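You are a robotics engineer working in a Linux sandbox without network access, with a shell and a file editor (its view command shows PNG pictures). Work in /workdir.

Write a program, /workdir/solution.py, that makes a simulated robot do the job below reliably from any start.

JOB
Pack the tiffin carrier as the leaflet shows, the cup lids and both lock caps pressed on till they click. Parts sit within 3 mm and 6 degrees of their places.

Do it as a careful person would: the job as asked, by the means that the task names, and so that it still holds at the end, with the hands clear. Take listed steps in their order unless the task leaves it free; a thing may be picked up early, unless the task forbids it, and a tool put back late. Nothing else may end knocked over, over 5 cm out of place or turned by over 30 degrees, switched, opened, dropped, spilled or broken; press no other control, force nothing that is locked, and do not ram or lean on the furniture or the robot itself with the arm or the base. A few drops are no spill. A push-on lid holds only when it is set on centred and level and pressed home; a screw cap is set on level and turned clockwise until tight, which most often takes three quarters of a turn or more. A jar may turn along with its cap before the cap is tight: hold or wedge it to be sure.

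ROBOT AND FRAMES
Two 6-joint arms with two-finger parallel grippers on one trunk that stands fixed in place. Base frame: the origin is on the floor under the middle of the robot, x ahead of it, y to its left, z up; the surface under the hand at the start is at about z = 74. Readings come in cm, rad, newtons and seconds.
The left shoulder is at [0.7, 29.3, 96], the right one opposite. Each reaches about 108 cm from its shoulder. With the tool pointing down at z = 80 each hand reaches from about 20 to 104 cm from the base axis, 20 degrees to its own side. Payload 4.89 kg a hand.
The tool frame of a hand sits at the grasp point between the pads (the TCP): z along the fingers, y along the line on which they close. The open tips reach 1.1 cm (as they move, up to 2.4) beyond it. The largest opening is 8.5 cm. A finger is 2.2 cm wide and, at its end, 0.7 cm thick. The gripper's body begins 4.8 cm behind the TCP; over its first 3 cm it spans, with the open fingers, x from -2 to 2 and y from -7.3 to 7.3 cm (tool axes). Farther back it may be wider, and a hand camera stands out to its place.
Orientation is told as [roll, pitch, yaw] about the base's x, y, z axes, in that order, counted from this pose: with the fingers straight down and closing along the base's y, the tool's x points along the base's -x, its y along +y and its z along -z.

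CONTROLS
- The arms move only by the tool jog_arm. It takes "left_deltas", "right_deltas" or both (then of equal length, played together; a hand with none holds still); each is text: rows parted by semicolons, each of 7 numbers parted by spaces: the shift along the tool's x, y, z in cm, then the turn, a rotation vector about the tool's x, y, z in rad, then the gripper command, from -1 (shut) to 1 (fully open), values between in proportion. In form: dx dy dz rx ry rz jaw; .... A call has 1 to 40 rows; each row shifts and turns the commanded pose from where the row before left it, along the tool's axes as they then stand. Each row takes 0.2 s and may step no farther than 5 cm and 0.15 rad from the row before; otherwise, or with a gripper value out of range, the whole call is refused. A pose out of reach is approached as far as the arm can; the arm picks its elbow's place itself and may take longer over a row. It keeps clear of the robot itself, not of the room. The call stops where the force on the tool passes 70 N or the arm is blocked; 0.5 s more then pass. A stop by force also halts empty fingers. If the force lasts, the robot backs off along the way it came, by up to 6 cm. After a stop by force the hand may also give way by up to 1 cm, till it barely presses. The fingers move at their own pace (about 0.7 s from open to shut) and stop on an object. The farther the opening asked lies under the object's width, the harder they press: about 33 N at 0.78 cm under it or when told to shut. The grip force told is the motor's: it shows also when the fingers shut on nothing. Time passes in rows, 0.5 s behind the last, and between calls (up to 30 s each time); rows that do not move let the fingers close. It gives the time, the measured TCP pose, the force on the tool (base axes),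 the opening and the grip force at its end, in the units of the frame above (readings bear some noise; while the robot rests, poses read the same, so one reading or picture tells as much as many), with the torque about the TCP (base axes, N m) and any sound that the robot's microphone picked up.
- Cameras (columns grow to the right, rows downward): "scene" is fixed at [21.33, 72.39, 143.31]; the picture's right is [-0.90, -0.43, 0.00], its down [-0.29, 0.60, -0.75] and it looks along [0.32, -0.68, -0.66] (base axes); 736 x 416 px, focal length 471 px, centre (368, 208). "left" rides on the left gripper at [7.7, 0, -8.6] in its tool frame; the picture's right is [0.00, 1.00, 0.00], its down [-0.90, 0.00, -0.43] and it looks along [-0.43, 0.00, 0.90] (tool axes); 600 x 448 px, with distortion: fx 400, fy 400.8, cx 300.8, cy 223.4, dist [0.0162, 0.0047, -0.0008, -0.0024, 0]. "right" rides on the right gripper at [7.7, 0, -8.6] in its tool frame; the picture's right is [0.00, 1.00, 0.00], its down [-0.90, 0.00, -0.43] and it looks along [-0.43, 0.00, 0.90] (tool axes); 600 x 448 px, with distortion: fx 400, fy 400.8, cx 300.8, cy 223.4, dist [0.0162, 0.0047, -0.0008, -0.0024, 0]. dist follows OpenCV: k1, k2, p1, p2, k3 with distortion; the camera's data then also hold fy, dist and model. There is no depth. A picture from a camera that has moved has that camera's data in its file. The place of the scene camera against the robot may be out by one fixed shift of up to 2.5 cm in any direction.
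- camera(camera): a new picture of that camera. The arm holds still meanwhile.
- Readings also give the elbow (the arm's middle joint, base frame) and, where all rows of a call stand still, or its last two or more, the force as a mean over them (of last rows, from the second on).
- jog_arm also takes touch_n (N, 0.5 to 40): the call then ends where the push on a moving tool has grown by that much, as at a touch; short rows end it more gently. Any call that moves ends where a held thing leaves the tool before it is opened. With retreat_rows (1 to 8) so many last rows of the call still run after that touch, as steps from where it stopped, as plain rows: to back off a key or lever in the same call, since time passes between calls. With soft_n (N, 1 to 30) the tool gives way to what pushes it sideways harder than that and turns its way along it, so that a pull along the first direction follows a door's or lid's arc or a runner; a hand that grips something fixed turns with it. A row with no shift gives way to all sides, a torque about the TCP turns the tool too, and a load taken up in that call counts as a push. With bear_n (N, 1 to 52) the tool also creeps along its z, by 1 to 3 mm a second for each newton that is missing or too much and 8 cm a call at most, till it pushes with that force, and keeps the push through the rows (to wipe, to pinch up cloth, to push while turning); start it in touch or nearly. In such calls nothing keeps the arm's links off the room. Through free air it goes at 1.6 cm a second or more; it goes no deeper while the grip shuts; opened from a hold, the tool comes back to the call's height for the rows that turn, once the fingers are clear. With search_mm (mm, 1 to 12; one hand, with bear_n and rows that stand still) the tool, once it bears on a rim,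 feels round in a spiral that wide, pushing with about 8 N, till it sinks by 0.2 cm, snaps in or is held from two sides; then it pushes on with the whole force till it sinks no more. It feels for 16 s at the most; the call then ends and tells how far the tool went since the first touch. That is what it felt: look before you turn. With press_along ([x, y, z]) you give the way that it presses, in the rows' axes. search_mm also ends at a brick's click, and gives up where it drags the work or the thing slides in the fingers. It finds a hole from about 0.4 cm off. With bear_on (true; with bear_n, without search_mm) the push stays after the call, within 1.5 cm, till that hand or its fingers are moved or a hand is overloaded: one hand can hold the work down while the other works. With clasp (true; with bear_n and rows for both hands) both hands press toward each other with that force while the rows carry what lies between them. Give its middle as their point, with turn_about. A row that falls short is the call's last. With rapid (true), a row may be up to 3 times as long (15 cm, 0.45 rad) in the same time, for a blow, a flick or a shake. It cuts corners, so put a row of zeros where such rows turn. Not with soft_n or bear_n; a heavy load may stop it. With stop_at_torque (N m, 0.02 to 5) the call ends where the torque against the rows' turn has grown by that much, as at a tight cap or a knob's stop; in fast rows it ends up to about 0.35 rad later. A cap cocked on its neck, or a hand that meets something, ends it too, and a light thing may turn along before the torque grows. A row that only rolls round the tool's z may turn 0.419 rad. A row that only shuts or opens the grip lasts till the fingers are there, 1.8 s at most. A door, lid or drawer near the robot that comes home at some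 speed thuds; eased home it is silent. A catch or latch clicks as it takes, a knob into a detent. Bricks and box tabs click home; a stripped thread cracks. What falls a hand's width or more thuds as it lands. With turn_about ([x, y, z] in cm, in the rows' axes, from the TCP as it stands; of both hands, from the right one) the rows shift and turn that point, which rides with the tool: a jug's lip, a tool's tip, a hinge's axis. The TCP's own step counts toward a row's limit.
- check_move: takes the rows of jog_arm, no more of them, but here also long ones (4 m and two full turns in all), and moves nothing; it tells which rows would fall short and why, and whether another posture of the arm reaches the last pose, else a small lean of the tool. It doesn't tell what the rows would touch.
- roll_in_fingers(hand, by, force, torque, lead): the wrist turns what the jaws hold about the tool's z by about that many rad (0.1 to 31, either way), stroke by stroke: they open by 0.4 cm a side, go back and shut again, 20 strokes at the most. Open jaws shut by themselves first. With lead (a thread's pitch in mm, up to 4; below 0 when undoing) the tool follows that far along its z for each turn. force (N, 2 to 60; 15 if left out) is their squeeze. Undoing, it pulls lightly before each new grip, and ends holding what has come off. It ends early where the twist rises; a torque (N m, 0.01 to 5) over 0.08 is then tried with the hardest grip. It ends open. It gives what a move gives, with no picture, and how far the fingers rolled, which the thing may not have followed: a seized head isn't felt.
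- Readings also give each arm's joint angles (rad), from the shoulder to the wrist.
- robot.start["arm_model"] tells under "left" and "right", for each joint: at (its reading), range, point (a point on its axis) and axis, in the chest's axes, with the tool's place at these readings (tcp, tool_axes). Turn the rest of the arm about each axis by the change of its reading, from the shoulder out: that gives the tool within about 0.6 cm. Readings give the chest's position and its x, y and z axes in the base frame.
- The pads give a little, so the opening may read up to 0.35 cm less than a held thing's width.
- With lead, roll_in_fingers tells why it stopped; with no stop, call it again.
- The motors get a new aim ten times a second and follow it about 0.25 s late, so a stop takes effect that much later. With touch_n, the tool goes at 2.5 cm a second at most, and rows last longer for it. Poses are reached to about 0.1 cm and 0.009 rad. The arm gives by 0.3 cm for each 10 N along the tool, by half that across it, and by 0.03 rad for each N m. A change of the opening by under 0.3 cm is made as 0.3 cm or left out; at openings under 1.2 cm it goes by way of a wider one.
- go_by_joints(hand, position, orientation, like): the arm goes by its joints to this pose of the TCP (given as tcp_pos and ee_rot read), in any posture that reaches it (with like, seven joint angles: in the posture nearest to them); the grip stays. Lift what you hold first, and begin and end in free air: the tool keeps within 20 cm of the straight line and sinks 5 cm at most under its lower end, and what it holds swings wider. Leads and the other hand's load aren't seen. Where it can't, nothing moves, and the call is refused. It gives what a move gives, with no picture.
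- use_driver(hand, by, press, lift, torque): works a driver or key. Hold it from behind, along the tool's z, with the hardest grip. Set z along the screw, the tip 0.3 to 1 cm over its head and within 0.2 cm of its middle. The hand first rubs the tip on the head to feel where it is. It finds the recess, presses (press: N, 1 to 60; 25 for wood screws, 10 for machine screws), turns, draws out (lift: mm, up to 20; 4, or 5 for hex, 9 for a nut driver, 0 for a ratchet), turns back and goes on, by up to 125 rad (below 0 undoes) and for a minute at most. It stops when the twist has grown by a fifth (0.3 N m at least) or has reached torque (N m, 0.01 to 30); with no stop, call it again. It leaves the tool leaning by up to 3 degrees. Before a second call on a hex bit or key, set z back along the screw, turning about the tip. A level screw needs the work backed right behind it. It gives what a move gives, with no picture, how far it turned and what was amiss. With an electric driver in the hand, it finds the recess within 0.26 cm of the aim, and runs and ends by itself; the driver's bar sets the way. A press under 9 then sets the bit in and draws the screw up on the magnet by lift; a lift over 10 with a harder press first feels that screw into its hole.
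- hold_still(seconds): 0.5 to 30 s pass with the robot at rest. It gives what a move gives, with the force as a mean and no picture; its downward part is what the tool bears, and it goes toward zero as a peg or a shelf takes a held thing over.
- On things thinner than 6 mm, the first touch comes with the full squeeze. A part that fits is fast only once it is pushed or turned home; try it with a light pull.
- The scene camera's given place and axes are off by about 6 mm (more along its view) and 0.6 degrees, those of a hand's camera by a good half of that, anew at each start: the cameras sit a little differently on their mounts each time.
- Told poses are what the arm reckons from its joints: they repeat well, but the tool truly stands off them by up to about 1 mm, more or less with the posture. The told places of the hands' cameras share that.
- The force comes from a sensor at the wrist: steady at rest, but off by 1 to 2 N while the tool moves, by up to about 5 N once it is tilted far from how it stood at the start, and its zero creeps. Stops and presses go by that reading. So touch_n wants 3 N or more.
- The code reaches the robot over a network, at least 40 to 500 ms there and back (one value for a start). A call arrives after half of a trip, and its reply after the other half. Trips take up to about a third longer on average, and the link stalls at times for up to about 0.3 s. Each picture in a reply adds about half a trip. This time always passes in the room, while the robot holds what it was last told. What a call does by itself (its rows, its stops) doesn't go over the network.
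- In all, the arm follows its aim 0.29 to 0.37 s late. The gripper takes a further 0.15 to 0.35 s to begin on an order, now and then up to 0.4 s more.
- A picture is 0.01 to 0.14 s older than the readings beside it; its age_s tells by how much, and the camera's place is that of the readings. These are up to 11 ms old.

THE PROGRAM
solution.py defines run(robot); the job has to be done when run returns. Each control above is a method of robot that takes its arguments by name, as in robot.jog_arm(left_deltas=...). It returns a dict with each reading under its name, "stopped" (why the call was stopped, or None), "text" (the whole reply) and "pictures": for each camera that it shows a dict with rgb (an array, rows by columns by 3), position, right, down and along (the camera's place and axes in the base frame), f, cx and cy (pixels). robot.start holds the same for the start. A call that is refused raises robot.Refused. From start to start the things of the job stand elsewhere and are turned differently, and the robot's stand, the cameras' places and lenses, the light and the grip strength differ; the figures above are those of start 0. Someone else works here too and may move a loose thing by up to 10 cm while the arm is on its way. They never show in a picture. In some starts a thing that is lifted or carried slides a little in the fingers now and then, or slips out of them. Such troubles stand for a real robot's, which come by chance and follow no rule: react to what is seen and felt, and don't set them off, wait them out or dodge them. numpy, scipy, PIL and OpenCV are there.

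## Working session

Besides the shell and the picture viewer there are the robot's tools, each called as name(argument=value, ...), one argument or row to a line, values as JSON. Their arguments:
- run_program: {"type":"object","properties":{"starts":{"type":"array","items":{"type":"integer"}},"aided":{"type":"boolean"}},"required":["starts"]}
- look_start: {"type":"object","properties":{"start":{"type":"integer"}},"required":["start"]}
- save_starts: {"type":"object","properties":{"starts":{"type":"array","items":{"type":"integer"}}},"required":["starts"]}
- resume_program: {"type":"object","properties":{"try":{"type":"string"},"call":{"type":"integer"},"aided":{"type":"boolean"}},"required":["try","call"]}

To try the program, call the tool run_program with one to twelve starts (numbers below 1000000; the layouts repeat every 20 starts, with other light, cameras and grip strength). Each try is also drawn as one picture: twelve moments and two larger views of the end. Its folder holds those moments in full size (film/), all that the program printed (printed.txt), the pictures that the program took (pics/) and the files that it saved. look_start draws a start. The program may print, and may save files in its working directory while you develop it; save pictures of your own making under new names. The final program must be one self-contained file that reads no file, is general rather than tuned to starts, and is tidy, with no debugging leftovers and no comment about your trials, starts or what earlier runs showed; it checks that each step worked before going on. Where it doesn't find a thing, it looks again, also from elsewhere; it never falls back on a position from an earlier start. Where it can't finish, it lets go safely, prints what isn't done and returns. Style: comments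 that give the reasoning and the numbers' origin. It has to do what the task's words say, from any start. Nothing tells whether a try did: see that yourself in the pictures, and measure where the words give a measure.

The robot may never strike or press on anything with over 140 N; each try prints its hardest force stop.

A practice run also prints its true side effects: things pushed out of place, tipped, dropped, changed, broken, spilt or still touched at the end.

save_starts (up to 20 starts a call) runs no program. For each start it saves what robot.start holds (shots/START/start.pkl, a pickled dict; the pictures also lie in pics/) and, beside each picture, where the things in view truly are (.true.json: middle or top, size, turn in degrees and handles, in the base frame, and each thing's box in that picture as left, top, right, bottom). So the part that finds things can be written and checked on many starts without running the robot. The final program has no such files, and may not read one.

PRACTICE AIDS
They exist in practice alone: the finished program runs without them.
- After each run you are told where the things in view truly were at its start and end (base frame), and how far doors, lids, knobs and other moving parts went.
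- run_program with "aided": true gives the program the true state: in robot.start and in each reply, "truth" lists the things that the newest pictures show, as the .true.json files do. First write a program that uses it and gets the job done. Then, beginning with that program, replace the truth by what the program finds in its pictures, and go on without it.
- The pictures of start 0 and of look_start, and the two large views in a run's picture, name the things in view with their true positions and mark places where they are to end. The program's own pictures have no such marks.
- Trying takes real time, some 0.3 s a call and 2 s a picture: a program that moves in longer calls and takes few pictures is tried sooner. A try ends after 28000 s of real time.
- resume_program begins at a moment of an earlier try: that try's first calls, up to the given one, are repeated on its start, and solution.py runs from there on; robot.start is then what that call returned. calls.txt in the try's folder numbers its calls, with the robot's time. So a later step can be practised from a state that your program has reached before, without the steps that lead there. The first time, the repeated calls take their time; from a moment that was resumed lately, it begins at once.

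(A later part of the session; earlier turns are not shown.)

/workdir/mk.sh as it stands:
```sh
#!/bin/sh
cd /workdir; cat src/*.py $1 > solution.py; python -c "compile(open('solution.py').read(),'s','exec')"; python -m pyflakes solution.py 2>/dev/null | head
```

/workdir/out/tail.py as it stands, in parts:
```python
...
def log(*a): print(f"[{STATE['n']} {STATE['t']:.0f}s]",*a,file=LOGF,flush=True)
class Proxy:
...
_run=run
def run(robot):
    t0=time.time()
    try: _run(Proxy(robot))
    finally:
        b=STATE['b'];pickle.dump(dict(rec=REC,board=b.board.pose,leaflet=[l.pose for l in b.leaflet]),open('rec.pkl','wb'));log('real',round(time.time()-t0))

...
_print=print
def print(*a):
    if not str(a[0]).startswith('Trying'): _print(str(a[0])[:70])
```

```bash
cd /workdir; cat src/70_job.py
```

```text
# ---------------------------------------------------------------------------- the job

# The leaflet's steps after the frame, in its order, with each part's place in the frame's axes.
# The frame's plate is 1.3 high, each tier adds 4.7 and has a floor of 0.5.
STEPS = (
    (GREEN_TIER, [shift(z=1.3)]),
    (CUP, [shift(x, y, 1.8) for x, y in CUP_SEATS]),
    (LID, [shift(x, y, 3.8) for x, y in CUP_SEATS]),
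    (CREAM_TIER, [shift(z=6.0)]),
    (ROTI, [shift(0, y, 6.5) for y in (-2.5, 2.5)]),
    (PINK_TIER, [shift(z=10.7)]),
    (VADAI, [shift(x, y, 11.2) for x, y in VADAI_SEATS]),
    (COVER, [shift(z=15.3)]),
    (HANDLE, [shift(z=15.3)]),
    (CAP, [shift(x, 0, 17.6) @ inverse(CAP.lying) for x in (-ROD_X, ROD_X)]),
)

Stance = collections.namedtuple("Stance", "cost tool opening")
Plan = collections.namedtuple("Plan", "cost arm part grasp pick put key")
NO_STANCE = Stance(math.inf, None, None)


class Packer(Bench):

    def __init__(self, robot):
        super().__init__(robot)
        self.failures = collections.Counter()  # by a plan's key, so that a new try goes about it differently

    # ---- planning

    def rise(self, kind, place):
        """How far a part has to go straight up from a place before it is free to travel."""
        if not self.in_carrier(kind, place):
            return 5.0
        return max(5.0, self.frame.pose[2, 3] + ROD_TOP + 0.7 - moved(place, kind.shell)[:, 2].min())

    def stances(self, arm, part, place):
        """For each of the kind's grasps, the best way to hold the part at a place."""
        kind, rise = part.kind, self.rise(part.kind, place)
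        room = functools.lru_cache(None)(lambda opening: self.room(arm, opening, part))
        stances = []
        for grasp in kind.grasps():
            best = NO_STANCE
            for tool in (place @ spin @ grasp.tool for spin in kind.spins()):
                # Shut, the hand goes straight up or down; level pads bear the weight best.
                shut = room(grasp.width).strain(tool, rise) / 2 + 5 * abs(tool[2, 1])
                for play in (kind.play, 0.45, 0.25):
                    cost, opening = shut + 6 * max(0, 0.6 - play), grasp.width + 2 * play
                    if cost < best.cost:
                        cost += room(opening).strain(tool, rise, backed)
                    if cost < best.cost:
                        best = Stance(cost, tool, opening)
            stances.append(best)
        return stances

    def combine(self, arm, part, picks, puts):
        return min((Plan(grasp.cost + pick.cost + put.cost + 1.5 * self.failures[arm, part, number],
                         arm, part, grasp, pick, put, (arm, part, number))
                    for number, (grasp, pick, put) in enumerate(zip(part.kind.grasps(), picks, puts))),
                   key=lambda plan: plan.cost)

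    def plan(self, arms, parts, goal):
        """The cheapest way for one of the arms to carry one of the parts straight to the goal."""
        plans = []
        for arm in arms:
            puts = self.stances(arm, parts[0], raised(goal, parts[0].kind.drop))
            plans += [self.combine(arm, part, self.stances(arm, part, part.pose), puts) for part in parts]
        return min(plans, key=lambda plan: plan.cost + (plan.arm is not self.carrier_seen_by))

    def free_places(self, part, way):
        """Places on the board with room for the part, lying in this way, and the fingers; those both arms reach first."""
        kind = part.kind
        half = np.divide(Board.size, 2) - kind.radius - 0.5
        spots = moved(self.board.pose, [(x, y, 1.0) for x in np.arange(-half[0], half[0], 3)
                                        for y in np.arange(-half[1], half[1], 3)])
        others = np.vstack([other.shell for other in self.parts + self.pins if other is not part])[:, :2]
        for spot in sorted(spots, key=lambda spot: length(spot[:2] - (55, 0))):
            for yaw in range(0, 360 if way % 2 or kind is CAP else kind.spin, 45):
                place = kind.resting(way, spot, yaw)
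                if length(others[:, None] - moved(place, kind.shell[::3])[:, :2], axis=2).min() > 2.5:
                    yield place

    def plan_relay(self, part, goal):
        """A carry to a free place on the board, from where the part can go to the goal or be righted further."""
        kind, best, best_cost = part.kind, None, math.inf
        now = kind.rest_of(part.pose)[0]
        picks = [self.stances(arm, part, part.pose) for arm in self.arms]
        puts = [self.stances(arm, part, raised(goal, kind.drop)) for arm in self.arms]
        for way in sorted({kind.righted[now], now}):
            for tried, place in zip(range(32), self.free_places(part, way)):
                there = [self.stances(arm, part, place) for arm in self.arms]
                onward = puts if way == 0 else [self.stances(arm, part, kind.resting(
                    kind.righted[way], (*place[:2, 3], BOARD), kind.rest_of(place)[1])) for arm in self.arms]
                first, second = (min(map(self.combine, self.arms, [part] * 2, *ends), key=lambda plan: plan.cost)
                                 for ends in ((picks, there), (there, onward)))
                cost = first.cost - first.grasp.cost + second.cost - second.grasp.cost
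                if cost < best_cost:
                    best, best_cost = first, cost
                if best_cost < 7 + tried / 2:
                    break
            if best:
                return best
        raise Setback(f"no hand can bring the {kind.name} to its place")

    # ---- picking and placing

    def pick(self, plan):
        arm, part, kind = plan.arm, plan.part, plan.part.kind
        hold, rise = inverse(plan.grasp.tool), self.rise(kind, part.pose)
        arm.grip(plan.pick.opening)
        self.travel(arm, backed(plan.pick.tool, rise))
        if rise > 5:
            arm.move(backed(plan.pick.tool, 5), step=2.0)
        # A last look: from here the hand only goes straight down, so little of the arm's error is left.
        place, score = fit(kind, plan.pick.tool @ hold, [arm.shoot()], spread(0.3, 0.3, 0, 0, 0, 2))
        if score < 0.55:
            raise Setback(f"the {kind.name} is no longer under the hand")
        part.pose, tool = place, place @ plan.grasp.tool
        arm.move(backed(tool, 4.5), step=1.0)
        try:
            if arm.feel_to(tool) > 0.3:
                raise Setback(f"the fingers met something on their way to the {kind.name}")
            if not arm.close_on(kind, plan.grasp.width):
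                raise Setback(f"the fingers did not get hold of the {kind.name}")
        except Setback:
            self.let_go(arm, plan.pick.opening, rise)
            raise
        arm.load, arm.hold = part, hold
        if kind is HANDLE and not self.pins:
            self.pins = [Part(Pins(), place)]
        arm.move(raised(tool, rise), step=1.0)
        if kind.soft:  # so light a grip may have left it behind unfelt
            self.check_hold(arm)

    def let_go(self, arm, opening, rise):
        if arm.load:
            arm.load.pose, arm.load = arm.aim @ arm.hold, None
        arm.grip(opening)
        arm.follow(arm.path_to(backed(arm.aim, 3), 0.6))
        arm.move(backed(arm.aim, rise - 3), step=2.0)

    def check_hold(self, arm):
        """Sees how the part sits in the fingers, where it may have slid. Gives the picture."""
        shot, kind = arm.shoot(), arm.load.kind
        pads = upright(moved(shot.tool, (0, moved(arm.hold, kind.middle)[1], tip_reach(arm.width) - 0.8)),
                       yaw_of(shot.tool @ turn("z", 90)) - 90)

        def slid(slack):
            guesses = [raised(pads @ turn("y", swing) @ inverse(pads) @ shot.tool @ arm.hold, -down)
                       for down in (0, 0.5, 1.0) for swing in {-slack[4], 0, slack[4]}]
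            return best_fit(kind, guesses, [shot], spread(*slack), 3, (24, 14, 8, 5, 3, 2), pads)

        # One picture tells a tilt only to some degrees, and a like part behind can mimic one,
        # so a tilt has to fit well and clearly better than none.
        place, score = slid(np.multiply(kind.slack, (1, 1, 1, 0, 0, 1)))
        tilted, tilted_score = slid(kind.slack)
        if tilted_score > max(score + 0.1, 0.7):
            place, score = tilted, tilted_score
        if score < 0.35:
            if arm.holds(kind):
                raise Setback(f"the {kind.name} is not seen in the fingers")
            raise Slipped(f"the {kind.name} is not in the fingers")
        arm.hold = inverse(shot.tool) @ place
        shot.hide(moved(place, kind.body))
        return shot

    def hover(self, arm, seat, rise):
        """Holds the load straight over a seat in the carrier, by what the pictures there show of both."""
        for _ in range(3):
            tool = raised(self.frame.pose @ seat @ inverse(arm.hold), rise)
            self.travel(arm, tool) if gap_between(tool, arm.aim) > 3 else arm.move(tool, step=1.5)
            shot = self.check_hold(arm)
            # A carrier that is elsewhere gives under 0.4. The cover may hide it altogether, and
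            # then its place as measured before the pick has to do.
            if (self.fit_carrier([shot], spread(0.15, 0.15, 0, 0, 0, 0.7)) < 0.42
                    and Match(shot, Carrier(self.packed), self.frame.pose, 3).enough_shown):
                raise Setback("the carrier is not seen under the hand")
            off = untwist(inverse(arm.aim) @ raised(self.frame.pose @ seat @ inverse(arm.hold), rise))
            if length(off[:3]) < 0.4 and length(off[3:]) < 0.06:
                return

    def put_in(self, plan):
        arm, kind = plan.arm, plan.part.kind
        seat = inverse(self.frame.pose) @ plan.put.tool @ inverse(plan.grasp.tool)
        high = self.rise(kind, self.frame.pose @ seat)
        low = high if kind.threaded else min(high, 5.5)
        if low < high:
            self.hover(arm, seat, high)
        # A cup has only 1.1 mm of play in its ring; where it meets the ring, it is tried all round.
        for nudge in [(0, 0, 0)] * 2 + list(circle(0.3 if kind.threaded else 0.15, count=6)[[0, 3, 1, 4, 2, 5]]):
            self.hover(arm, seat, low)
            tool = shift(*nudge) @ self.frame.pose @ seat @ inverse(arm.hold)
            arm.move(raised(tool, low - 0.1), step=1.0)
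            if self.lower(arm, tool, seat):
                self.let_go(arm, plan.put.opening, high)
                return
            arm.move(raised(tool, low), step=0.7)
        raise Setback(f"the {kind.name} does not go into its place")

    @staticmethod
    def lower(arm, tool, seat):
        """Takes the load down to its seat. False where something stops it on the way."""
        kind = arm.load.kind
        deeper = 0.0 if kind.drop else 0.3  # what is set down by touch is aimed a little into its seat
        if kind.eye is None:
            # A ring stops a cup 7 mm too high, a rim a lid 10 mm. An unpressed lid rests up to 5 mm high.
            return arm.feel_to(raised(tool, -deeper)) < (0.38 if kind.drop else deeper + 0.56)
        # Slowly over the rods' pointed tips. Once 3 mm of them are in, a firmer push lets them guide it.
        left = arm.feel_to(raised(tool, ROD_TOP - 0.9 - moved(seat, kind.eye)[2]))
        if kind is CAP and 0 < left < 0.85:
            # The narrow bore catches on the tip when it is 1 mm off. Stirred by as much, it slides on.
            arm.bear([shift(*point) @ arm.aim for point in 2 * list(circle(0.1, count=8))], 6, (0, 0, -1))
            arm.ease_off(0.3)
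            return arm.aim[2, 3] < tool[2, 3] + 0.55
        return left < 0.65 and arm.feel_to(raised(tool, -deeper), 6.0) < deeper + 0.75

    def put_down(self, arm, place, opening):
        """Sets the load down by touch at a pose of it on the board, or where it was taken."""
        rise = self.rise(arm.load.kind, place)
        self.travel(arm, raised(place @ inverse(arm.hold), rise))
        try:
            self.check_hold(arm)
        except Slipped:
            raise
        except Setback:
            pass  # set down by touch, it comes to no harm wherever it is in the fingers
        tool = place @ inverse(arm.hold)
        arm.move(raised(tool, rise - 0.1), step=1.0)
        arm.feel_to(raised(tool, -0.15 if arm.load.kind.soft else -0.3))
        self.let_go(arm, opening, rise)

    def unload(self, arm, opening):
        """Frees the hand: back where the load was taken, else at a free place, else straight down."""
        room = self.room(arm, opening, arm.load)
        places = self.free_places(arm.load, arm.load.kind.rest_of(arm.load.pose)[0])
        elsewhere = (place for place in itertools.islice(places, 60) if room.strain(place @ inverse(arm.hold), 5) < 5)
        for place in itertools.chain([arm.load.pose], itertools.islice(elsewhere, 3)):
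            try:
                return self.put_down(arm, place, opening)
            except Slipped:
                raise
            except Setback:
                if not arm.load:
                    raise
        height = moved(arm.aim @ arm.hold, arm.load.kind.body)[:, 2].min() - TABLE
        arm.feel_to(raised(arm.aim, -height))
        self.let_go(arm, opening, max(5, height))

    def carry(self, plan):
        arm, part = plan.arm, plan.part
        goal = plan.put.tool @ inverse(plan.grasp.tool)
        try:
            try:
                self.pick(plan)
                if self.in_carrier(part.kind, goal):
                    self.put_in(plan)
                else:
                    self.put_down(arm, goal, plan.put.opening)
            except Setback as trouble:
                self.failures[plan.key] += 1
                if arm.load and not isinstance(trouble, Slipped):
                    self.unload(arm, plan.pick.opening)
                raise
        except Slipped:
            place = part.kind.levelled(arm.aim @ arm.hold)
            floor = goal[2, 3] - part.kind.drop if self.in_carrier(part.kind, place) else BOARD
            self.let_go(arm, plan.grasp.width + 0.5, max(5, BOARD + ROD_TOP + 3 - arm.aim[2, 3]))
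            part.pose = raised(place, floor - place[2, 3])
            self.find(arm, part)  # before anything else, or a hand might run into it
            raise

    # ---- checking and pressing

    def goal(self, kind, seat):
        """Where a part belongs. A lid belongs on its cup as that really stands."""
        goal = self.frame.pose @ seat
        if kind is LID:
            cup = min((part for part in self.packed if part.kind is CUP), key=lambda cup: gap_between(cup.pose, goal))
            goal[:2, 3] = cup.pose[:2, 3]
        return goal

    def sits(self, part, seat):
        """Whether a part, as last measured, is at its place: within 3 mm and 6 degrees, less a margin."""
        kind, goal = part.kind, self.goal(part.kind, seat)
        off = part.middle - moved(goal, kind.middle)
        swing = min(math.degrees(length(untwist(inverse(goal @ spin) @ part.pose)[3:])) for spin in kind.spins())
        limit = 0.5 if kind.threaded else 0.28  # rods hold what is threaded on them, and the frame may have given a little
        if kind is CAP:  # till it is pressed, it may lean on its rod by twice as much
            swing = angle_between(part.pose[:3, 0], goal[:3, 0]) / 2
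        elif kind is VADAI:  # down in its ring it can only lie flat and 2.7 mm off, and its outline hardly tells a tilt
            swing, limit = 0, 0.31
        elif kind.spin < 180:
            swing = angle_between(part.pose[:3, 2], goal[:3, 2])
        return length(off[:2]) < limit and abs(off[2]) < 0.4 and swing < 5

    def check(self, arm, part, seat):
        shots = self.find(arm, part)
        if not self.in_carrier(part.kind, part.pose):
            return False
        if not part.kind.threaded:
            self.fit_carrier(shots, spread(0.3, 0.3, 0.3, 0, 0, 2))
        return self.sits(part, seat)

    def press_stance(self, arm, part, top, opening, rise):
        room, best = self.room(arm, opening, part), NO_STANCE
        for yaw, lean in itertools.product(range(0, 360, 15), range(-24, 25, 6)):
            tool = shift(*top) @ turn("z", yaw) @ edge_pinch((0, 0, 0), opening, lean)
            cost = abs(lean) / 4 + 3 * (lean != 0)  # flat fingertips keep it level
            if cost < best.cost:
                cost += room.strain(tool, rise)
            if cost < best.cost:
                best = Stance(cost, tool, opening)
        return best

    def press(self, arm, part):
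        """Presses a lid or a cap with the fingertips, harder and harder, till it clicks."""
        if part.kind is LID:
            top, opening, rise, push = part.middle + (0, 0, 0.8), 2.0, self.rise(LID, part.pose), np.array([0, 0, -1.0])
        else:  # the rods stand outside the frame's foot, so the push aims inward or it would tip the frame
            top, opening, rise = part.middle + (0, 0, 1.05), 0.0, 2.0
            push = unit((0, 0, -1) + 0.15 * unit((self.frame.pose[:3, 3] - top) * (1, 1, 0)))
        stances = {other: self.press_stance(other, part, top, opening, rise) for other in self.arms}
        arm = min(stances, key=lambda other: stances[other].cost + 2 * (other is not arm) + self.failures[other, part])
        self.failures[arm, part] += 1
        tool = stances[arm].tool
        if tool is None:
            raise Setback(f"no hand can press on the {part.kind.name}")
        arm.grip(opening)
        self.travel(arm, raised(tool, rise))
        arm.move(raised(tool, 1.2), step=1.5)
        arm.clicked = False
        if 0 < arm.feel_to(raised(tool, -0.6)) < 1.1:
            # Under a fingertip's edge a cap cocks on its rod. Rocked by 2.5 mm, it passes through level.
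            touch, sideways = arm.aim, tool[:3, 0] * (1, 1, 0) * 0.25 * (abs(tool[2, 0]) > 0.05)
            rocking = [shift(*sideways * math.sin(angle)) @ touch for angle in np.linspace(0, 2 * math.pi, 17)]
            for force, rows in itertools.product((14, 24, 34, 43, 52), ([touch] * 6, rocking)):
                if not arm.clicked and (rows is not rocking or sideways.any()):
                    arm.bear(rows, force, push)
        arm.move(raised(tool, 3.5), step=0.7)  # the arm has given by up to 2.5 cm
        arm.shoot()
        arm.move(raised(tool, rise), step=2.0)
        if not arm.clicked:
            raise Setback(f"the {part.kind.name} did not click")

    # ---- the steps

    def attempt(self, kind, seat):
        """One try at filling a seat. False where it only brought the part within reach."""
        self.search(kind)
        # A part that lies amiss in the carrier is in the way of any other, and a wide one hides the carrier.
        amiss = [part for part in self.loose(kind) if self.in_carrier(kind, part.pose)]
        hidden = amiss and kind in (*TIERS, COVER)
        cost, arm, part, *_ = self.plan(self.arms, amiss or self.loose(kind), self.goal(kind, seat))
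        if cost > TOO_HARD:  # perhaps only by the rough pose, so the nearer arm takes a close look
            arm = self.arms[int(part.pose[1, 3] < 0)]
        elif self.carrier_seen_by is not arm and not hidden:
            self.find_carrier(arm)
        if not self.check(arm, part, seat):
            goal = self.goal(kind, seat)
            plan = self.plan([arm], [part], goal)
            if plan.cost > TOO_HARD or self.carrier_seen_by is not arm:
                if hidden or self.plan(self.arms, [part], goal).cost > TOO_HARD:
                    self.carry(self.plan_relay(part, goal))
                return False
            self.carry(plan)
            if not self.check(arm, part, seat):
                raise Setback(f"the {kind.name} does not sit right")
        if kind in (LID, CAP):
            self.press(arm, part)
        part.seat = seat if kind.threaded else inverse(self.frame.pose) @ part.pose
        self.packed.append(part)
        if kind.threaded and kind is not CAP:
            self.set_carrier(shift(*(part.pose[:2, 3] - self.frame.pose[:2, 3])) @ self.frame.pose)
        return True

    def fill(self, kind, seat):
        patience = 16
        while patience > 0:
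            try:
                if self.attempt(kind, seat):
                    return
            except Setback as trouble:
                print(f"Trying again: {trouble}.")
                self.carrier_seen_by = None
            patience -= 6 if self.missing(kind) else 1  # the whole table has then been searched in vain
        raise Setback(f"the {kind.name} could not be packed")

    def stand_clear(self):
        for arm in self.arms:
            try:
                self.park(arm)
            except Setback as trouble:
                print(f"Not parked: {trouble}.")


def run(robot):
    packer = Packer(robot)
    to_do = [(kind, seat) for kind, seats in STEPS for seat in seats]
    try:
        packer.survey()
        while to_do:
            packer.fill(*to_do[0])
            to_do.pop(0)
        print("The tiffin carrier is packed.")
    except Setback as trouble:
        print(f"Giving up: {trouble}. Not packed: {', '.join(kind.name for kind, _ in to_do)}.")
    packer.stand_clear()
```

```bash
cd /workdir; python - <<'E'
s=open('dev/slips.py').read()
s=s.replace("""def print(*a):
    if not str""","""def print(*a,**k):
    if k: _print(*a,**k)
    elif not str""")
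open('dev/slips.py','w').write(s)
s=open('dev/trace.py').read()
s=s.replace("""    try: _run(Proxy(robot))
    finally:""","""    try: _run(Proxy(robot))
    except Exception as e: log(traceback.format_exc());print('CRASH',repr(e)[:100])
    finally:""")
open('dev/trace.py','w').write(s)
E
cat dev/trace.py dev/slips.py > out/tail.py; ./mk.sh out/tail.py; cd out; python -c "
import sys;sys.path.insert(0,'/workdir')
import solution as s
s.log('x',1);s.print('hello');s.print('Trying x')
print(open('log.txt').read())"; cd ..; cat src/00_head.py src/10_geometry.py src/20_parts.py
```

```text
hello
[0 0s] x 1

"""Packs the tiffin carrier in the order of its leaflet.

The hand cameras map the table and are calibrated on a tier. Every part is measured again by
laying a model of its edges over two close pictures, carried by whichever arm and grasp have the
most room, set down by touch and checked in its seat. Lids and caps are pressed till they click.
A step that fails is tried again after a new look.

Lengths are in cm and poses are 4 x 4 matrices in the base frame, unless a comment says otherwise.
"""

import collections
import functools
import itertools
import math

import cv2
import numpy as np
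from scipy.spatial.transform import Rotation

inverse = np.linalg.inv
length = np.linalg.norm


class Setback(Exception):
    """A step did not work. It may be tried again after a new look."""


class Slipped(Setback):
    """The part is no longer in the fingers."""


# ---------------------------------------------------------------------------- geometry

def pose(rotation=np.eye(3), position=(0, 0, 0)):
    result = np.eye(4)
    result[:3, :3], result[:3, 3] = rotation, position
    return result


def shift(x=0.0, y=0.0, z=0.0):
    return pose(position=(x, y, z))


def turn(axis, degrees):
    return twist(np.r_[0, 0, 0, math.radians(degrees) * np.eye(3)["xyz".index(axis)]])


def twist(step):
    """The pose for a shift (first three numbers) and a rotation vector (last three, rad)."""
    return pose(cv2.Rodrigues(np.array(step[3:6], float))[0], step[:3])


def untwist(frame):
    return np.r_[frame[:3, 3], Rotation.from_matrix(frame[:3, :3]).as_rotvec()]


def moved(frame, points):
    return np.asarray(points, float) @ frame[:3, :3].T + frame[:3, 3]


def unit(vectors):
    return vectors / np.maximum(length(vectors, axis=-1, keepdims=True), 1e-9)


def angle_between(a, b):
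    return math.degrees(math.atan2(length(np.cross(a, b)), np.dot(a, b)))


def tilt_of(frame):
    return angle_between(frame[:3, 2], (0, 0, 1))


def yaw_of(frame):
    return math.degrees(math.atan2(frame[1, 0], frame[0, 0]))


def upright(position, yaw=0.0):
    return shift(*position) @ turn("z", yaw)


def gap_between(a, b):
    """How far two poses lie apart, seen from above."""
    return length(a[:2, 3] - b[:2, 3])


def circle(radius, z=0.0, middle=(0, 0), count=None):
    """Points on a level circle, by default some 5 mm apart."""
    count = count or max(6, round(4 * math.pi * radius))
    angles = (np.arange(count) + 0.5) * 2 * math.pi / count
    return np.c_[middle[0] + radius * np.cos(angles), middle[1] + radius * np.sin(angles),
                 np.full(count, z)]


def box_corners(box):
    """The corners of a box that is given as (x0, x1, y0, y1, z0, z1)."""
    return np.array(list(itertools.product(box[0:2], box[2:4], box[4:6])), float)


DOWN = turn("y", 180)  # the tool with its fingers down, closing along the base's y

# ---------------------------------------------------------------------------- the parts
# Sizes are measured from close pictures of the parts. A part's frame stands at its foot as it
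# rests on the board, with x along its eyes, sleeves or length.

TABLE, BOARD = 74.0, 75.0
ROD_X, ROD_TOP = 8.0, 18.9
TOO_HARD = 16  # a plan's cost; one with 2 mm of room at both ends and the arm stretched stays under it
LIGHT, WARM, YELLOW, GREEN, RED = range(5)  # the channels of a Shot


def edge(points, channel):
    """Samples of an edge. Seen from the camera, the channel is higher to the left of their order."""
    return np.c_[points, unit(np.gradient(points, axis=0)), np.full(len(points), channel)]


def reverse(edges):
    return edges * (1, 1, 1, -1, -1, -1, 1)


def straight(start, end, count=None):
    count = count or 2 + round(2 * length(np.subtract(end, start)))
    return np.linspace(start, end, count)


def lathe(profile, middle=(0, 0), count=None):
    """Points on a turned shape that is given as (radius, z) pairs."""
    return np.vstack([circle(radius, z, middle, count) for radius, z in profile])


def wall(radius, top, middle=(0, 0)):
    return lathe([(radius, z) for z in np.arange(top, 0, -0.8)], middle)


def outline(body, eye, channel, count=48):
    """The edge that a convex body shows to an eye."""
    rays = body - eye
    along = unit(rays.mean(0))
    right = unit(np.cross(along, np.eye(3)[np.argmin(abs(along))]))
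    flat = np.c_[rays @ right, rays @ np.cross(right, along)] / (rays @ along)[:, None]
    hull = cv2.convexHull(flat.astype(np.float32), returnPoints=False).ravel()
    hull = np.r_[hull, hull[0]]
    run = np.r_[0, np.cumsum(length(np.diff(flat[hull], axis=0), axis=1))]
    steps = (np.arange(count) + 0.5) * run[-1] / count
    return edge(np.stack([np.interp(steps, run, body[hull, axis]) for axis in range(3)], 1), channel)


def tip_reach(opening):
    """How far the fingertips lie beyond the TCP: 2.4 when shut, less as their 5.7 cm links swing out."""
    return 2.4 - 5.7 + math.sqrt(5.7 ** 2 - max(opening / 2 - 0.6, 0) ** 2)


def pinch(point, opening, lean=0.0):
    """The tool pose with the middle of the fingertips at a point, leaning about the closing line."""
    return shift(*point) @ turn("y", lean) @ DOWN @ shift(z=-tip_reach(opening))


def edge_pinch(point, opening, lean):
    """As pinch, but where the 2.2 cm wide fingertips lean, it is their lower edge that lies at the point."""
    return pinch(point, opening, lean) @ shift(x=1.1 * np.sign(lean))


Grasp = collections.namedtuple("Grasp", "cost tool width")  # the tool's pose is in the part's frame


class Kind:
    """What the program knows about one sort of part."""

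    name = None
    count = 1           # how many there are
    colour = None       # limits of log(red / green) and log(green / blue) of a telling patch
    patch = None        # that patch's area and height
    height = None
    body = None         # points that span its outline
    shell = None        # points that a hand has to keep clear of
    spin = 15           # it looks and fits the same after a turn by so many degrees
    distance = 19       # from where a close look is taken
    width = None        # between the pads
    squeeze = 9.0       # how much less is asked to hold it; from 0.78 on that is the full force
    play = 0.7          # room for each finger on the way down to it
    drop = 0.0          # it is let go this far over its place; with 0 it is set down by touch
    leans = (0, 12, -12, 24, -24)
    soft = False        # it dents, so the fingers feel their way to it
    threaded = False    # it goes over or between the rods
    eye = None          # where a rod enters it
    least_shown = 0.25  # the share of its edges that a picture has to show
    rests = (np.eye(4),)  # the ways in which it can lie, the usual one first
    righted = (0, 0, 1)   # for each of them, the way into which one carry brings it
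    # How it can move between the flat pads: along them, across them and down, and about these ways.
    slack = (0.02, 0.05, 1, 1, 10, 1)

    @property
    def middle(self):
        return np.array([0, 0, self.height / 2])

    @property
    def mark(self):
        """What its patch is centred on, however it lies."""
        return self.middle

    @property
    def radius(self):
        return length(self.shell[:, :2], axis=1).max()

    def edges(self, eye):
        return outline(self.body, eye, WARM)

    def edges_at(self, place, eye):
        """The edges that it shows at a place, in its own frame."""
        return self.edges(moved(inverse(place), eye))

    def sight(self, way):
        """The colour, the area and the middle of its patch as it lies at the origin in this way."""
        area, height = self.patch
        return self.colour, area, moved(self.resting(way), self.mark) if way else np.array([0, 0, height])

    def spins(self):
        return [turn("z", angle) for angle in range(0, 360, self.spin)]

    def rest_of(self, place):
        """The number of the way of lying that is nearest to a pose, and its yaw."""
        options = [(way, place @ spin @ inverse(rest)) for way, rest in enumerate(self.rests) for spin in self.spins()]
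        way, level = max(options, key=lambda option: round(option[1][2, 2], 6))
        return way, yaw_of(level)

    def centred(self, way, middle, yaw):
        return upright(middle, yaw) @ self.rests[way] @ shift(*-self.middle)

    def resting(self, way, spot=(0, 0, 0), yaw=0):
        """Its pose as it lies on a spot in one of its ways."""
        place = self.centred(way, (0, 0, 0), yaw)
        return shift(*spot) @ shift(z=-moved(place, self.body if way else [(0, 0, 0)])[:, 2].min()) @ place

    def levelled(self, place):
        """The nearest pose in which the part rests flat."""
        way, yaw = self.rest_of(place)
        return self.centred(way, moved(place, self.middle), yaw)

    def grasp(self, lean):
        raise NotImplementedError

    def grasps(self):
        """The ways to hold it. An upright tool is the plainest; a lean gains reach or room."""
        return [Grasp(abs(lean) / 12, self.grasp(lean), self.width) for lean in self.leans]


class Frame(Kind):
    name = "frame"
    colour, patch = (-0.15, 0.1, -0.22, 0.09), (163, 1.3)
    height, spin, distance = 1.4, 180, 32
    body = lathe([(7.2, 0.5), (7.2, 1.4)])
    shell = np.vstack([lathe([(r, 1.4) for r in (2, 4, 6, 7.2)])]
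                      + [lathe([(0.3, z) for z in np.arange(ROD_TOP, 0, -0.8)], (x, 0), 4) for x in (-ROD_X, ROD_X)])

    def edges(self, eye):
        rim = circle(7.2, 1.4, count=64)
        found = [edge(rim, LIGHT)[abs(rim[:, 1]) > 1.2]]
        for sign in (-1, 1):  # the lugs that carry the rods
            corners = sign * np.array([[7.4, -1, 0], [8.75, -1, 0], [8.75, 1, 0], [7.4, 1, 0]]) + (0, 0, 1.26)
            found += [edge(straight(a, b, 7)[1:-1], LIGHT) for a, b in zip(corners, corners[1:])]
        return np.vstack(found)


def ring_ends(z):
    """The free outer edges of the two steel rings that go over the rods."""
    rings = np.vstack([edge(circle(0.88, z, (x, 0), 24), LIGHT) for x in (-ROD_X, ROD_X)])
    return rings[abs(rings[:, 0]) > 7.6]


class Tier(Kind):
    """White inside with a navy rim. It is pinched by its wall, as it is too wide for the jaws."""

    colour, patch = (-0.15, 0.12, -0.2, 0.12), (139, 5.1)
    height, spin, distance = 5.2, 180, 29
    width, play, threaded, eye = 0.44, 1.1, True, (ROD_X, 0, 4.2)
    slack = (0.15, 0.1, 1, 2, 10, 3)  # the pads align its wall, so sliding along them only turns it
    body = lathe([(6.3, 0), (6.9, 1.5), (6.9, 5.2)])
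    rim = edge(circle(6.663, 5.1, count=72), LIGHT)
    eyes = ring_ends(4.62)
    shell = np.vstack([wall(6.9, 5.2), circle(6.66, 5.2), eyes[:, :3], lathe([(1, 0.5), (3, 0.5), (5, 0.5)])])

    def __init__(self, name, paint, fittings):
        self.name = name
        self.paint = paint  # the outer wall's log(red / green) and log(green / blue)
        self.fittings = np.vstack(fittings)
        self.shell = np.vstack([self.shell, self.fittings[:, :3]])

    def edges(self, eye):
        inner = self.fittings[:, :3]  # these show only through the mouth
        at_rim = inner + (eye - inner) * ((5.2 - inner[:, 2]) / (eye[2] - inner[:, 2]))[:, None]
        return np.vstack([self.rim, self.eyes, self.fittings[length(at_rim[:, :2], axis=1) < 6.4]])

    def grasps(self):
        # Square to the eyes, the hand keeps farthest from the rods. The tips go 2.7 cm down the wall.
        return [Grasp(abs(swing) / 20 + abs(lean) / 12, turn("z", swing) @ shift(y=6.78) @ turn("z", flip)
                      @ pinch((0, 0, 2.5), self.width, lean), self.width)
                for swing in (0, 15, -15, 30, -30, 45, -45) for flip in (0, 180) for lean in self.leans]


def ring_seats(middles, outer, inner):
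    return [edge(circle(radius, 1.2, middle, 24)[::way], LIGHT)
            for middle in middles for radius, way in ((outer, 1), (inner, -1))]


class Round(Kind):
    """A squat cylinder, which after a fall may lie on its side or upside down."""

    rests = (np.eye(4), turn("y", 90), turn("y", 180))
    slack = (0.02, 0.05, 1, 0, 0, 1)

    def grasps(self):
        # The hand gives it a quarter turn by leaning 45 degrees first one way and then the other.
        plain = super().grasps() + [Grasp(4, edge_pinch((0, 0, 0.25), self.width, lean), self.width) for lean in (45, -45)]
        return plain + [grasp._replace(tool=inverse(self.resting(2)) @ grasp.tool) for grasp in plain]


class Cup(Round):
    name, count = "dhal cup", 2
    colour, patch = (0.05, 0.37, 0.5, 2.5), (17, 2.8)
    height, width, squeeze = 3.0, 5.0, 0.4
    rests = (np.eye(4), turn("y", 85), turn("y", 180))
    body = lathe([(2.25, 0), (2.53, 3.0)], count=32)
    shell = np.vstack([wall(2.5, 3.0), circle(1.2, 3.0)])
    dhal, rim, foot = (edge(circle(radius, z, count=48), WARM) for radius, z in ((2.35, 3.0), (2.53, 3.0), (2.25, 0)))

    def sight(self, way):
        return (Frame.colour, 14, np.array([0, 0, 4.2 if way == 1 else 3.0])) if way else super().sight(way)

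    def edges_at(self, place, eye):
        eye, up = moved(inverse(place), eye), place[2, :3]
        if up[2] > 0.7:  # the wall mirrors what is around it, so only the rim tells
            return np.vstack([self.dhal, edge(self.rim[::2, :3], LIGHT)])

        def grey(edges, normals):  # the steel stands out where it mirrors the room, not the table
            view = unit(eye - edges[:, :3])
            facing = (normals * view).sum(1, keepdims=True)
            return (facing[:, 0] > 0.1) & ((2 * facing * normals - view) @ up > -0.1)

        outward = unit(self.foot[:, :3]) - (0, 0, 0.09)
        side, bottom = grey(self.foot, outward), grey(self.foot, np.array([0, 0, -1]))
        found = np.vstack([self.rim[grey(self.rim, outward)], self.foot[bottom & ~side], reverse(self.foot[side & ~bottom])])
        return found if len(found) > 12 else self.dhal

    def grasp(self, lean):
        return pinch((0, 0, 1.5), self.width, lean)


class Lid(Round):
    name, count = "cup lid", 2
    colour, patch = (0.22, 0.75, 0.45, 2.0), (29, 1.1)
    height, width, squeeze = 1.6, 5.8, 0.5
    body = lathe([(2.92, 0.15), (2.92, 1.47), (2.7, 1.66)], count=72)
    shell = np.vstack([wall(2.9, 1.6), lathe([(0.6, 1.6), (1.8, 1.6)])])
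    mouth = reverse(edge(circle(2.55, 0.25, count=48), WARM))

    def edges(self, eye):
        # From below, the inner wall shows in a deeper orange than the rim.
        inner_wall = (eye[2] < 0) & (self.mouth[:, :2] @ eye[:2] < 2.55 ** 2)
        return np.vstack([outline(self.body, eye, WARM), self.mouth[inner_wall]])

    def grasp(self, lean):
        return pinch((0, 0, 0.35 + 0.8 * abs(math.sin(math.radians(lean)))), self.width, lean)


def rounded_box(half, radius):
    ball = unit(np.array(list(itertools.product((0, 0.5, 1), repeat=3))[1:])) * radius
    signs = np.array(list(itertools.product((-1, 1), repeat=3)))
    return (signs[:, None] * (np.subtract(half, radius) + ball)).reshape(-1, 3) + (0, 0, half[2])


class Roti(Kind):
    name, count = "roti parcel", 2
    colour, patch = (-1.0, -0.15, 0.33, 2.0), (9, 3.0)  # the leaf band
    height, spin, distance = 3.2, 180, 22
    width, squeeze = 3.95, 0.35
    rests = (np.eye(4), turn("x", 40), turn("x", 90))  # let go at 40 degrees, it rolls flat by itself
    # The gap between the two parcels takes only the thin end of a finger, hence the shallow
    # grip and the release just above the floor.
    drop = 0.35
    body = rounded_box((4.22, 2.04, 1.68), 0.6)
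    shell = np.vstack([straight((-4.0, y, z), (4.0, y, z)) for y, z in
                       ((-2, 1), (-2, 2), (-1.9, 3), (-1, 3.2), (0, 3.2), (1, 3.2), (1.9, 3), (2, 2), (2, 1))])
    band = np.vstack([edge(straight((1.1 * s, -1.3 * s, 3.2), (1.1 * s, 1.3 * s, 3.2), 8), GREEN) for s in (-1, 1)])

    def edges(self, eye):
        return np.vstack([outline(self.body, eye, YELLOW, 64), self.band])

    def grasps(self):
        flat = [Grasp(abs(lean) / 12 + abs(x), pinch((x, 0, 2.25), self.width, lean), self.width)
                for x in (0, 2, -2) for lean in self.leans]
        return flat + [Grasp(3 + abs(lean) / 12, inverse(self.resting(2, yaw=yaw)) @ pinch((0, 0, 2.7), 3.2, lean), 3.2)
                       for yaw in (0, 180) for lean in self.leans]


class Vadai(Kind):
    name, count = "vadai", 4
    colour, patch = (0.3, 0.8, 0.36, 1.6), (14, 1.1)
    height, distance = 2.2, 17
    width, soft = 4.15, True
    drop = 0.35  # keeps the fingers off the seat's ring and the load off the vadai
    slack = (0.02, 0.05, 1, 0, 0, 0)  # its outline hardly tells a tilt, and it settles flat by itself
    body = lathe([(1.15 + 0.93 * math.cos(a), 1.15 + 1.1 * math.sin(a)) for a in np.linspace(-1.5, 1.5, 15)], count=40)
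    shell = lathe([(2.1, 1.1), (1.8, 1.9), (1.1, 2.2)])

    def grasps(self):
        # It is widest 1.15 cm up. The shallower grip is for taking it out of a ring again.
        return [Grasp(abs(lean) / 12 + cost, pinch((0, 0, z), self.width, lean), self.width)
                for z, cost in ((0.65, 0), (1.0, 5)) for lean in self.leans]


class Cover(Kind):
    name = "cover"
    colour, patch = (-1.0, -0.13, -0.05, 0.45), (145, 0.9)
    height, distance, width = 3.3, 29, 2.39
    play, threaded = 1.1, True
    body = lathe([(6.94, 0.7), (6.94, 1.0)], count=72)
    shell = np.vstack([lathe([(r, 0.95) for r in (2.5, 4, 5.5, 6.9)]), wall(1.2, 3.3)])

    def edges(self, eye):
        return outline(self.body, eye, GREEN, 72)

    def grasp(self, lean):
        return pinch((0, 0, 1.4 + 0.8 * abs(math.sin(math.radians(lean)))), self.width, lean)


class Handle(Kind):
    name = "handle"
    colour, patch = (0.1, 0.45, 0.25, 0.65), (13, 6.8)  # the wooden bar
    height, spin, distance, width = 7.7, 180, 27, 1.77
    play, threaded, eye = 1.1, True, (ROD_X, 0, 0)
    slack = (0.1, 0.1, 1, 10, 10, 1.5)  # the round bar can also roll
    rests, mark = (np.eye(4), turn("x", 90)), (0, 0, 6.83)
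    sleeves = ring_ends(2.2)
    legs = [lathe([(0.3, 2.8), (0.3, 6.0)], (x, 0), 12) for x in (-5.8, 5.8)]
    bar = moved(shift(z=6.83) @ turn("y", 90), lathe([(0.88, -3.6), (0.88, 3.6)], count=32))
    body = np.vstack([bar] + [wall(0.88, 2.2, (x, 0)) for x in (-ROD_X, ROD_X)])
    shell = np.vstack([body[len(bar):]] + [straight((-3.6, y, z), (3.6, y, z)) for y, z in
                                           ((-0.88, 6.83), (0, 7.7), (0.88, 6.83))]
                      + [straight((s * 5.8, y, 2.2), (s * 5.8, y, 6.3)) for s in (-1, 1) for y in (-0.3, 0.3)]
                      + [straight((-5.3, 0, 7.1), (5.3, 0, 7.1))])

    def edges(self, eye):
        if abs(eye[1]) < 1.2 * eye[2]:
            return np.vstack([outline(self.bar, eye, YELLOW, 40), self.sleeves])
        legs = np.vstack([outline(leg, eye, LIGHT, 16) for leg in self.legs])  # it is seen from its side
        return np.vstack([outline(self.bar, eye, YELLOW, 40), legs[abs(legs[:, 5]) > 0.9]])

    def grasps(self):
        # The frame may stand so near that the hand has to roll round the bar, away from a rod.
        by_bar = [Grasp(abs(lean) / 12 + abs(roll) / 12 + abs(x), shift(x, 0, 6.83) @ turn("x", roll)
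                        @ pinch((0, 0, 0), self.width, lean) @ shift(z=1.3), self.width)
                  for x in (0, 2, -2) for roll in (0, 15, -15, 30, -30) for lean in self.leans]
        # Lying, it is taken by a leg and stood up. That is too loose a hold for threading, hence the cost.
        return by_bar + [Grasp(TOO_HARD, shift(x, 0.12, 3.9) @ turn("z", 90) @ pinch((0, 0, 0), 0.6, 45) @ turn("z", flip), 0.6)
                         for x in (-5.8, 5.8) for flip in (0, 180)]


class Cap(Kind):
    """It rests on its side, with the bore at -x and the closed, coned end at +x."""

    name, count = "lock cap", 2
    colour, patch = (-0.05, 0.5, 0.42, 3.0), (3.6, 0.85)
    height, distance, width, squeeze = 1.7, 15, 1.69, 0.47
    rests, righted = (np.eye(4), turn("y", -90), turn("y", 90)), (0, 0, 0)
    play, threaded, eye = 0.9, True, (-1.05, 0, 0.85)
    drop = 0.25  # well on the rod by then, it slides the rest, and the fingers keep off the handle
    lying = shift(x=-1.05, z=0.85) @ turn("y", 90)  # from its own axes: z from the bore to the top
    body = moved(lying, lathe([(0.825, 0), (0.825, 1.77), (0.45, 2.08)], count=32))
    shell = moved(lying, lathe([(0.85, 0), (0.85, 0.9), (0.85, 1.75), (0.48, 2.1)]))

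    def edges(self, eye):
        return outline(self.body, eye, WARM, 40)

    def spins(self):
        return [self.lying @ spin @ inverse(self.lying) for spin in super().spins()]

    def grasps(self):
        # Leaning 45 degrees toward the closed end, the tool leans as much the other way once the
        # cap stands upright. One corner of the 2.2 cm wide fingertips keeps 1.7 mm off the board,
        # the other may stand out past the bore unless the cap stands on it. Unflipped, the camera
        # looks down on the lying cap and from the side at the rod.
        found = []
        for lean, flip in itertools.product((45, 33, 57, 22, 0, 70, 90), (0, 180)):
            cos, sin = math.cos(math.radians(lean)), math.sin(math.radians(lean))
            tips = (1.1 * cos - 1.5, 0, 0.17 + 1.1 * sin) if lean < 60 else (1.1 * cos - 0.8, 0, 0.85 - cos)
            found.append(Grasp(abs(lean - 45) / 12 + flip / 90, pinch(tips, self.width, lean) @ turn("z", flip), self.width))
        # Standing on its closed end, it is first laid down, with the same lean the other way.
        found += [Grasp(4 + abs(lean + 45) / 12 + 8 * (0.1 - x), pinch((x, 0, 0.17 - 1.1 * math.sin(math.radians(lean))), self.width, lean)
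                        @ turn("z", flip), self.width) for lean in (-45, -57, -33) for x in (0.1, -0.25) for flip in (0, 180)]
        # By its ends, or with half the pads, it can be taken away from a neighbour or the board's edge.
        for yaw, width, offsets in ((0, self.width, (0.6, -0.6, 1.2, -1.4)), (90, 2.1, (0, 0.5, -0.5, 0.9, -0.9))):
            found += [Grasp(4 + 3 * x * x, turn("z", yaw) @ pinch((x, 0, 0.4), width) @ turn("z", flip), width)
                      for x in offsets for flip in (0, 180)]
        return found


class Board(Kind):
    name, size = "board", (34, 88)
    colour, height = (0.28, 0.12), 1.0
    body = box_corners((-17, 17, -44, 44, 0, 1))
    bounds = box_corners((-17.2, 17.2, -44.2, 44.2, 0, 1))  # pictures place its edges to 2 mm
    shell = np.vstack([straight(a, b) for a, b in zip(bounds[[1, 3, 7, 5]], bounds[[3, 7, 5, 1]])])

    def edges(self, eye):
        return outline(self.body, eye, RED, 120)


class Pins(Kind):
    """The two pins in the board on which the handle stands at first."""

    name = "pins"
    shell = np.vstack([wall(0.35, 1.3, (x, 0)) for x in (-ROD_X, ROD_X)])


class Leaflet(Kind):
    """An A3 sheet that leans back by 30 degrees. Its frame lies 2.5 cm behind its foot."""

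    name, size = "leaflet", (5, 42)
    colour = (-0.12, 0.13, -0.12, 0.14)
    shell = np.vstack([straight((s / 2 - 3, -22, s * 0.87), (s / 2 - 3, 22, s * 0.87), 23) for s in range(1, 33, 2)])


CUP_SEATS = [(0, -3.29), (0, 3.29)]
VADAI_SEATS = list(itertools.product((-2.61, 2.61), repeat=2))
GREEN_TIER = Tier("green tier", (-0.17, 0.31), ring_seats(CUP_SEATS, 2.666, 2.36))
CREAM_TIER = Tier("cream tier", (0.16, 0.33),
                  [edge(straight((5.5 * s, 0.135 * s, 2.2), (-5.5 * s, 0.135 * s, 2.2)), LIGHT) for s in (-1, 1)])
PINK_TIER = Tier("pink tier", (0.45, 0.0), ring_seats(VADAI_SEATS, 2.51, 2.215))
TIERS = (GREEN_TIER, CREAM_TIER, PINK_TIER)
FRAME, CUP, LID, ROTI, VADAI = Frame(), Cup(), Lid(), Roti(), Vadai()
COVER, HANDLE, CAP = Cover(), Handle(), Cap()
KINDS = (*TIERS, FRAME, COVER, LID, CUP, ROTI, VADAI, HANDLE, CAP)  # the big ones first, as they rule out places


def finger_boxes(opening):
    """The finger on the +y side, from its tip to its linkage, as boxes in the tool frame."""
    inner, tip = opening / 2, tip_reach(opening)
    return np.array([(-half, half, inner, inner + thick, tip - far, tip - near) for half, thick, near, far in
                     ((1.1, 0.65, 0, 0.65), (1.1, 1.3, 0.65, 3.9), (0.8, 1.8, 2.6, 3.4), (0.8, 2.3, 3.4, 4.2),
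                      (0.8, 3.2, 4.2, 5.6), (1.95, 1.3, 3.9, 7.0), (1.0, 4.3, 5.6, 7.5))])
```

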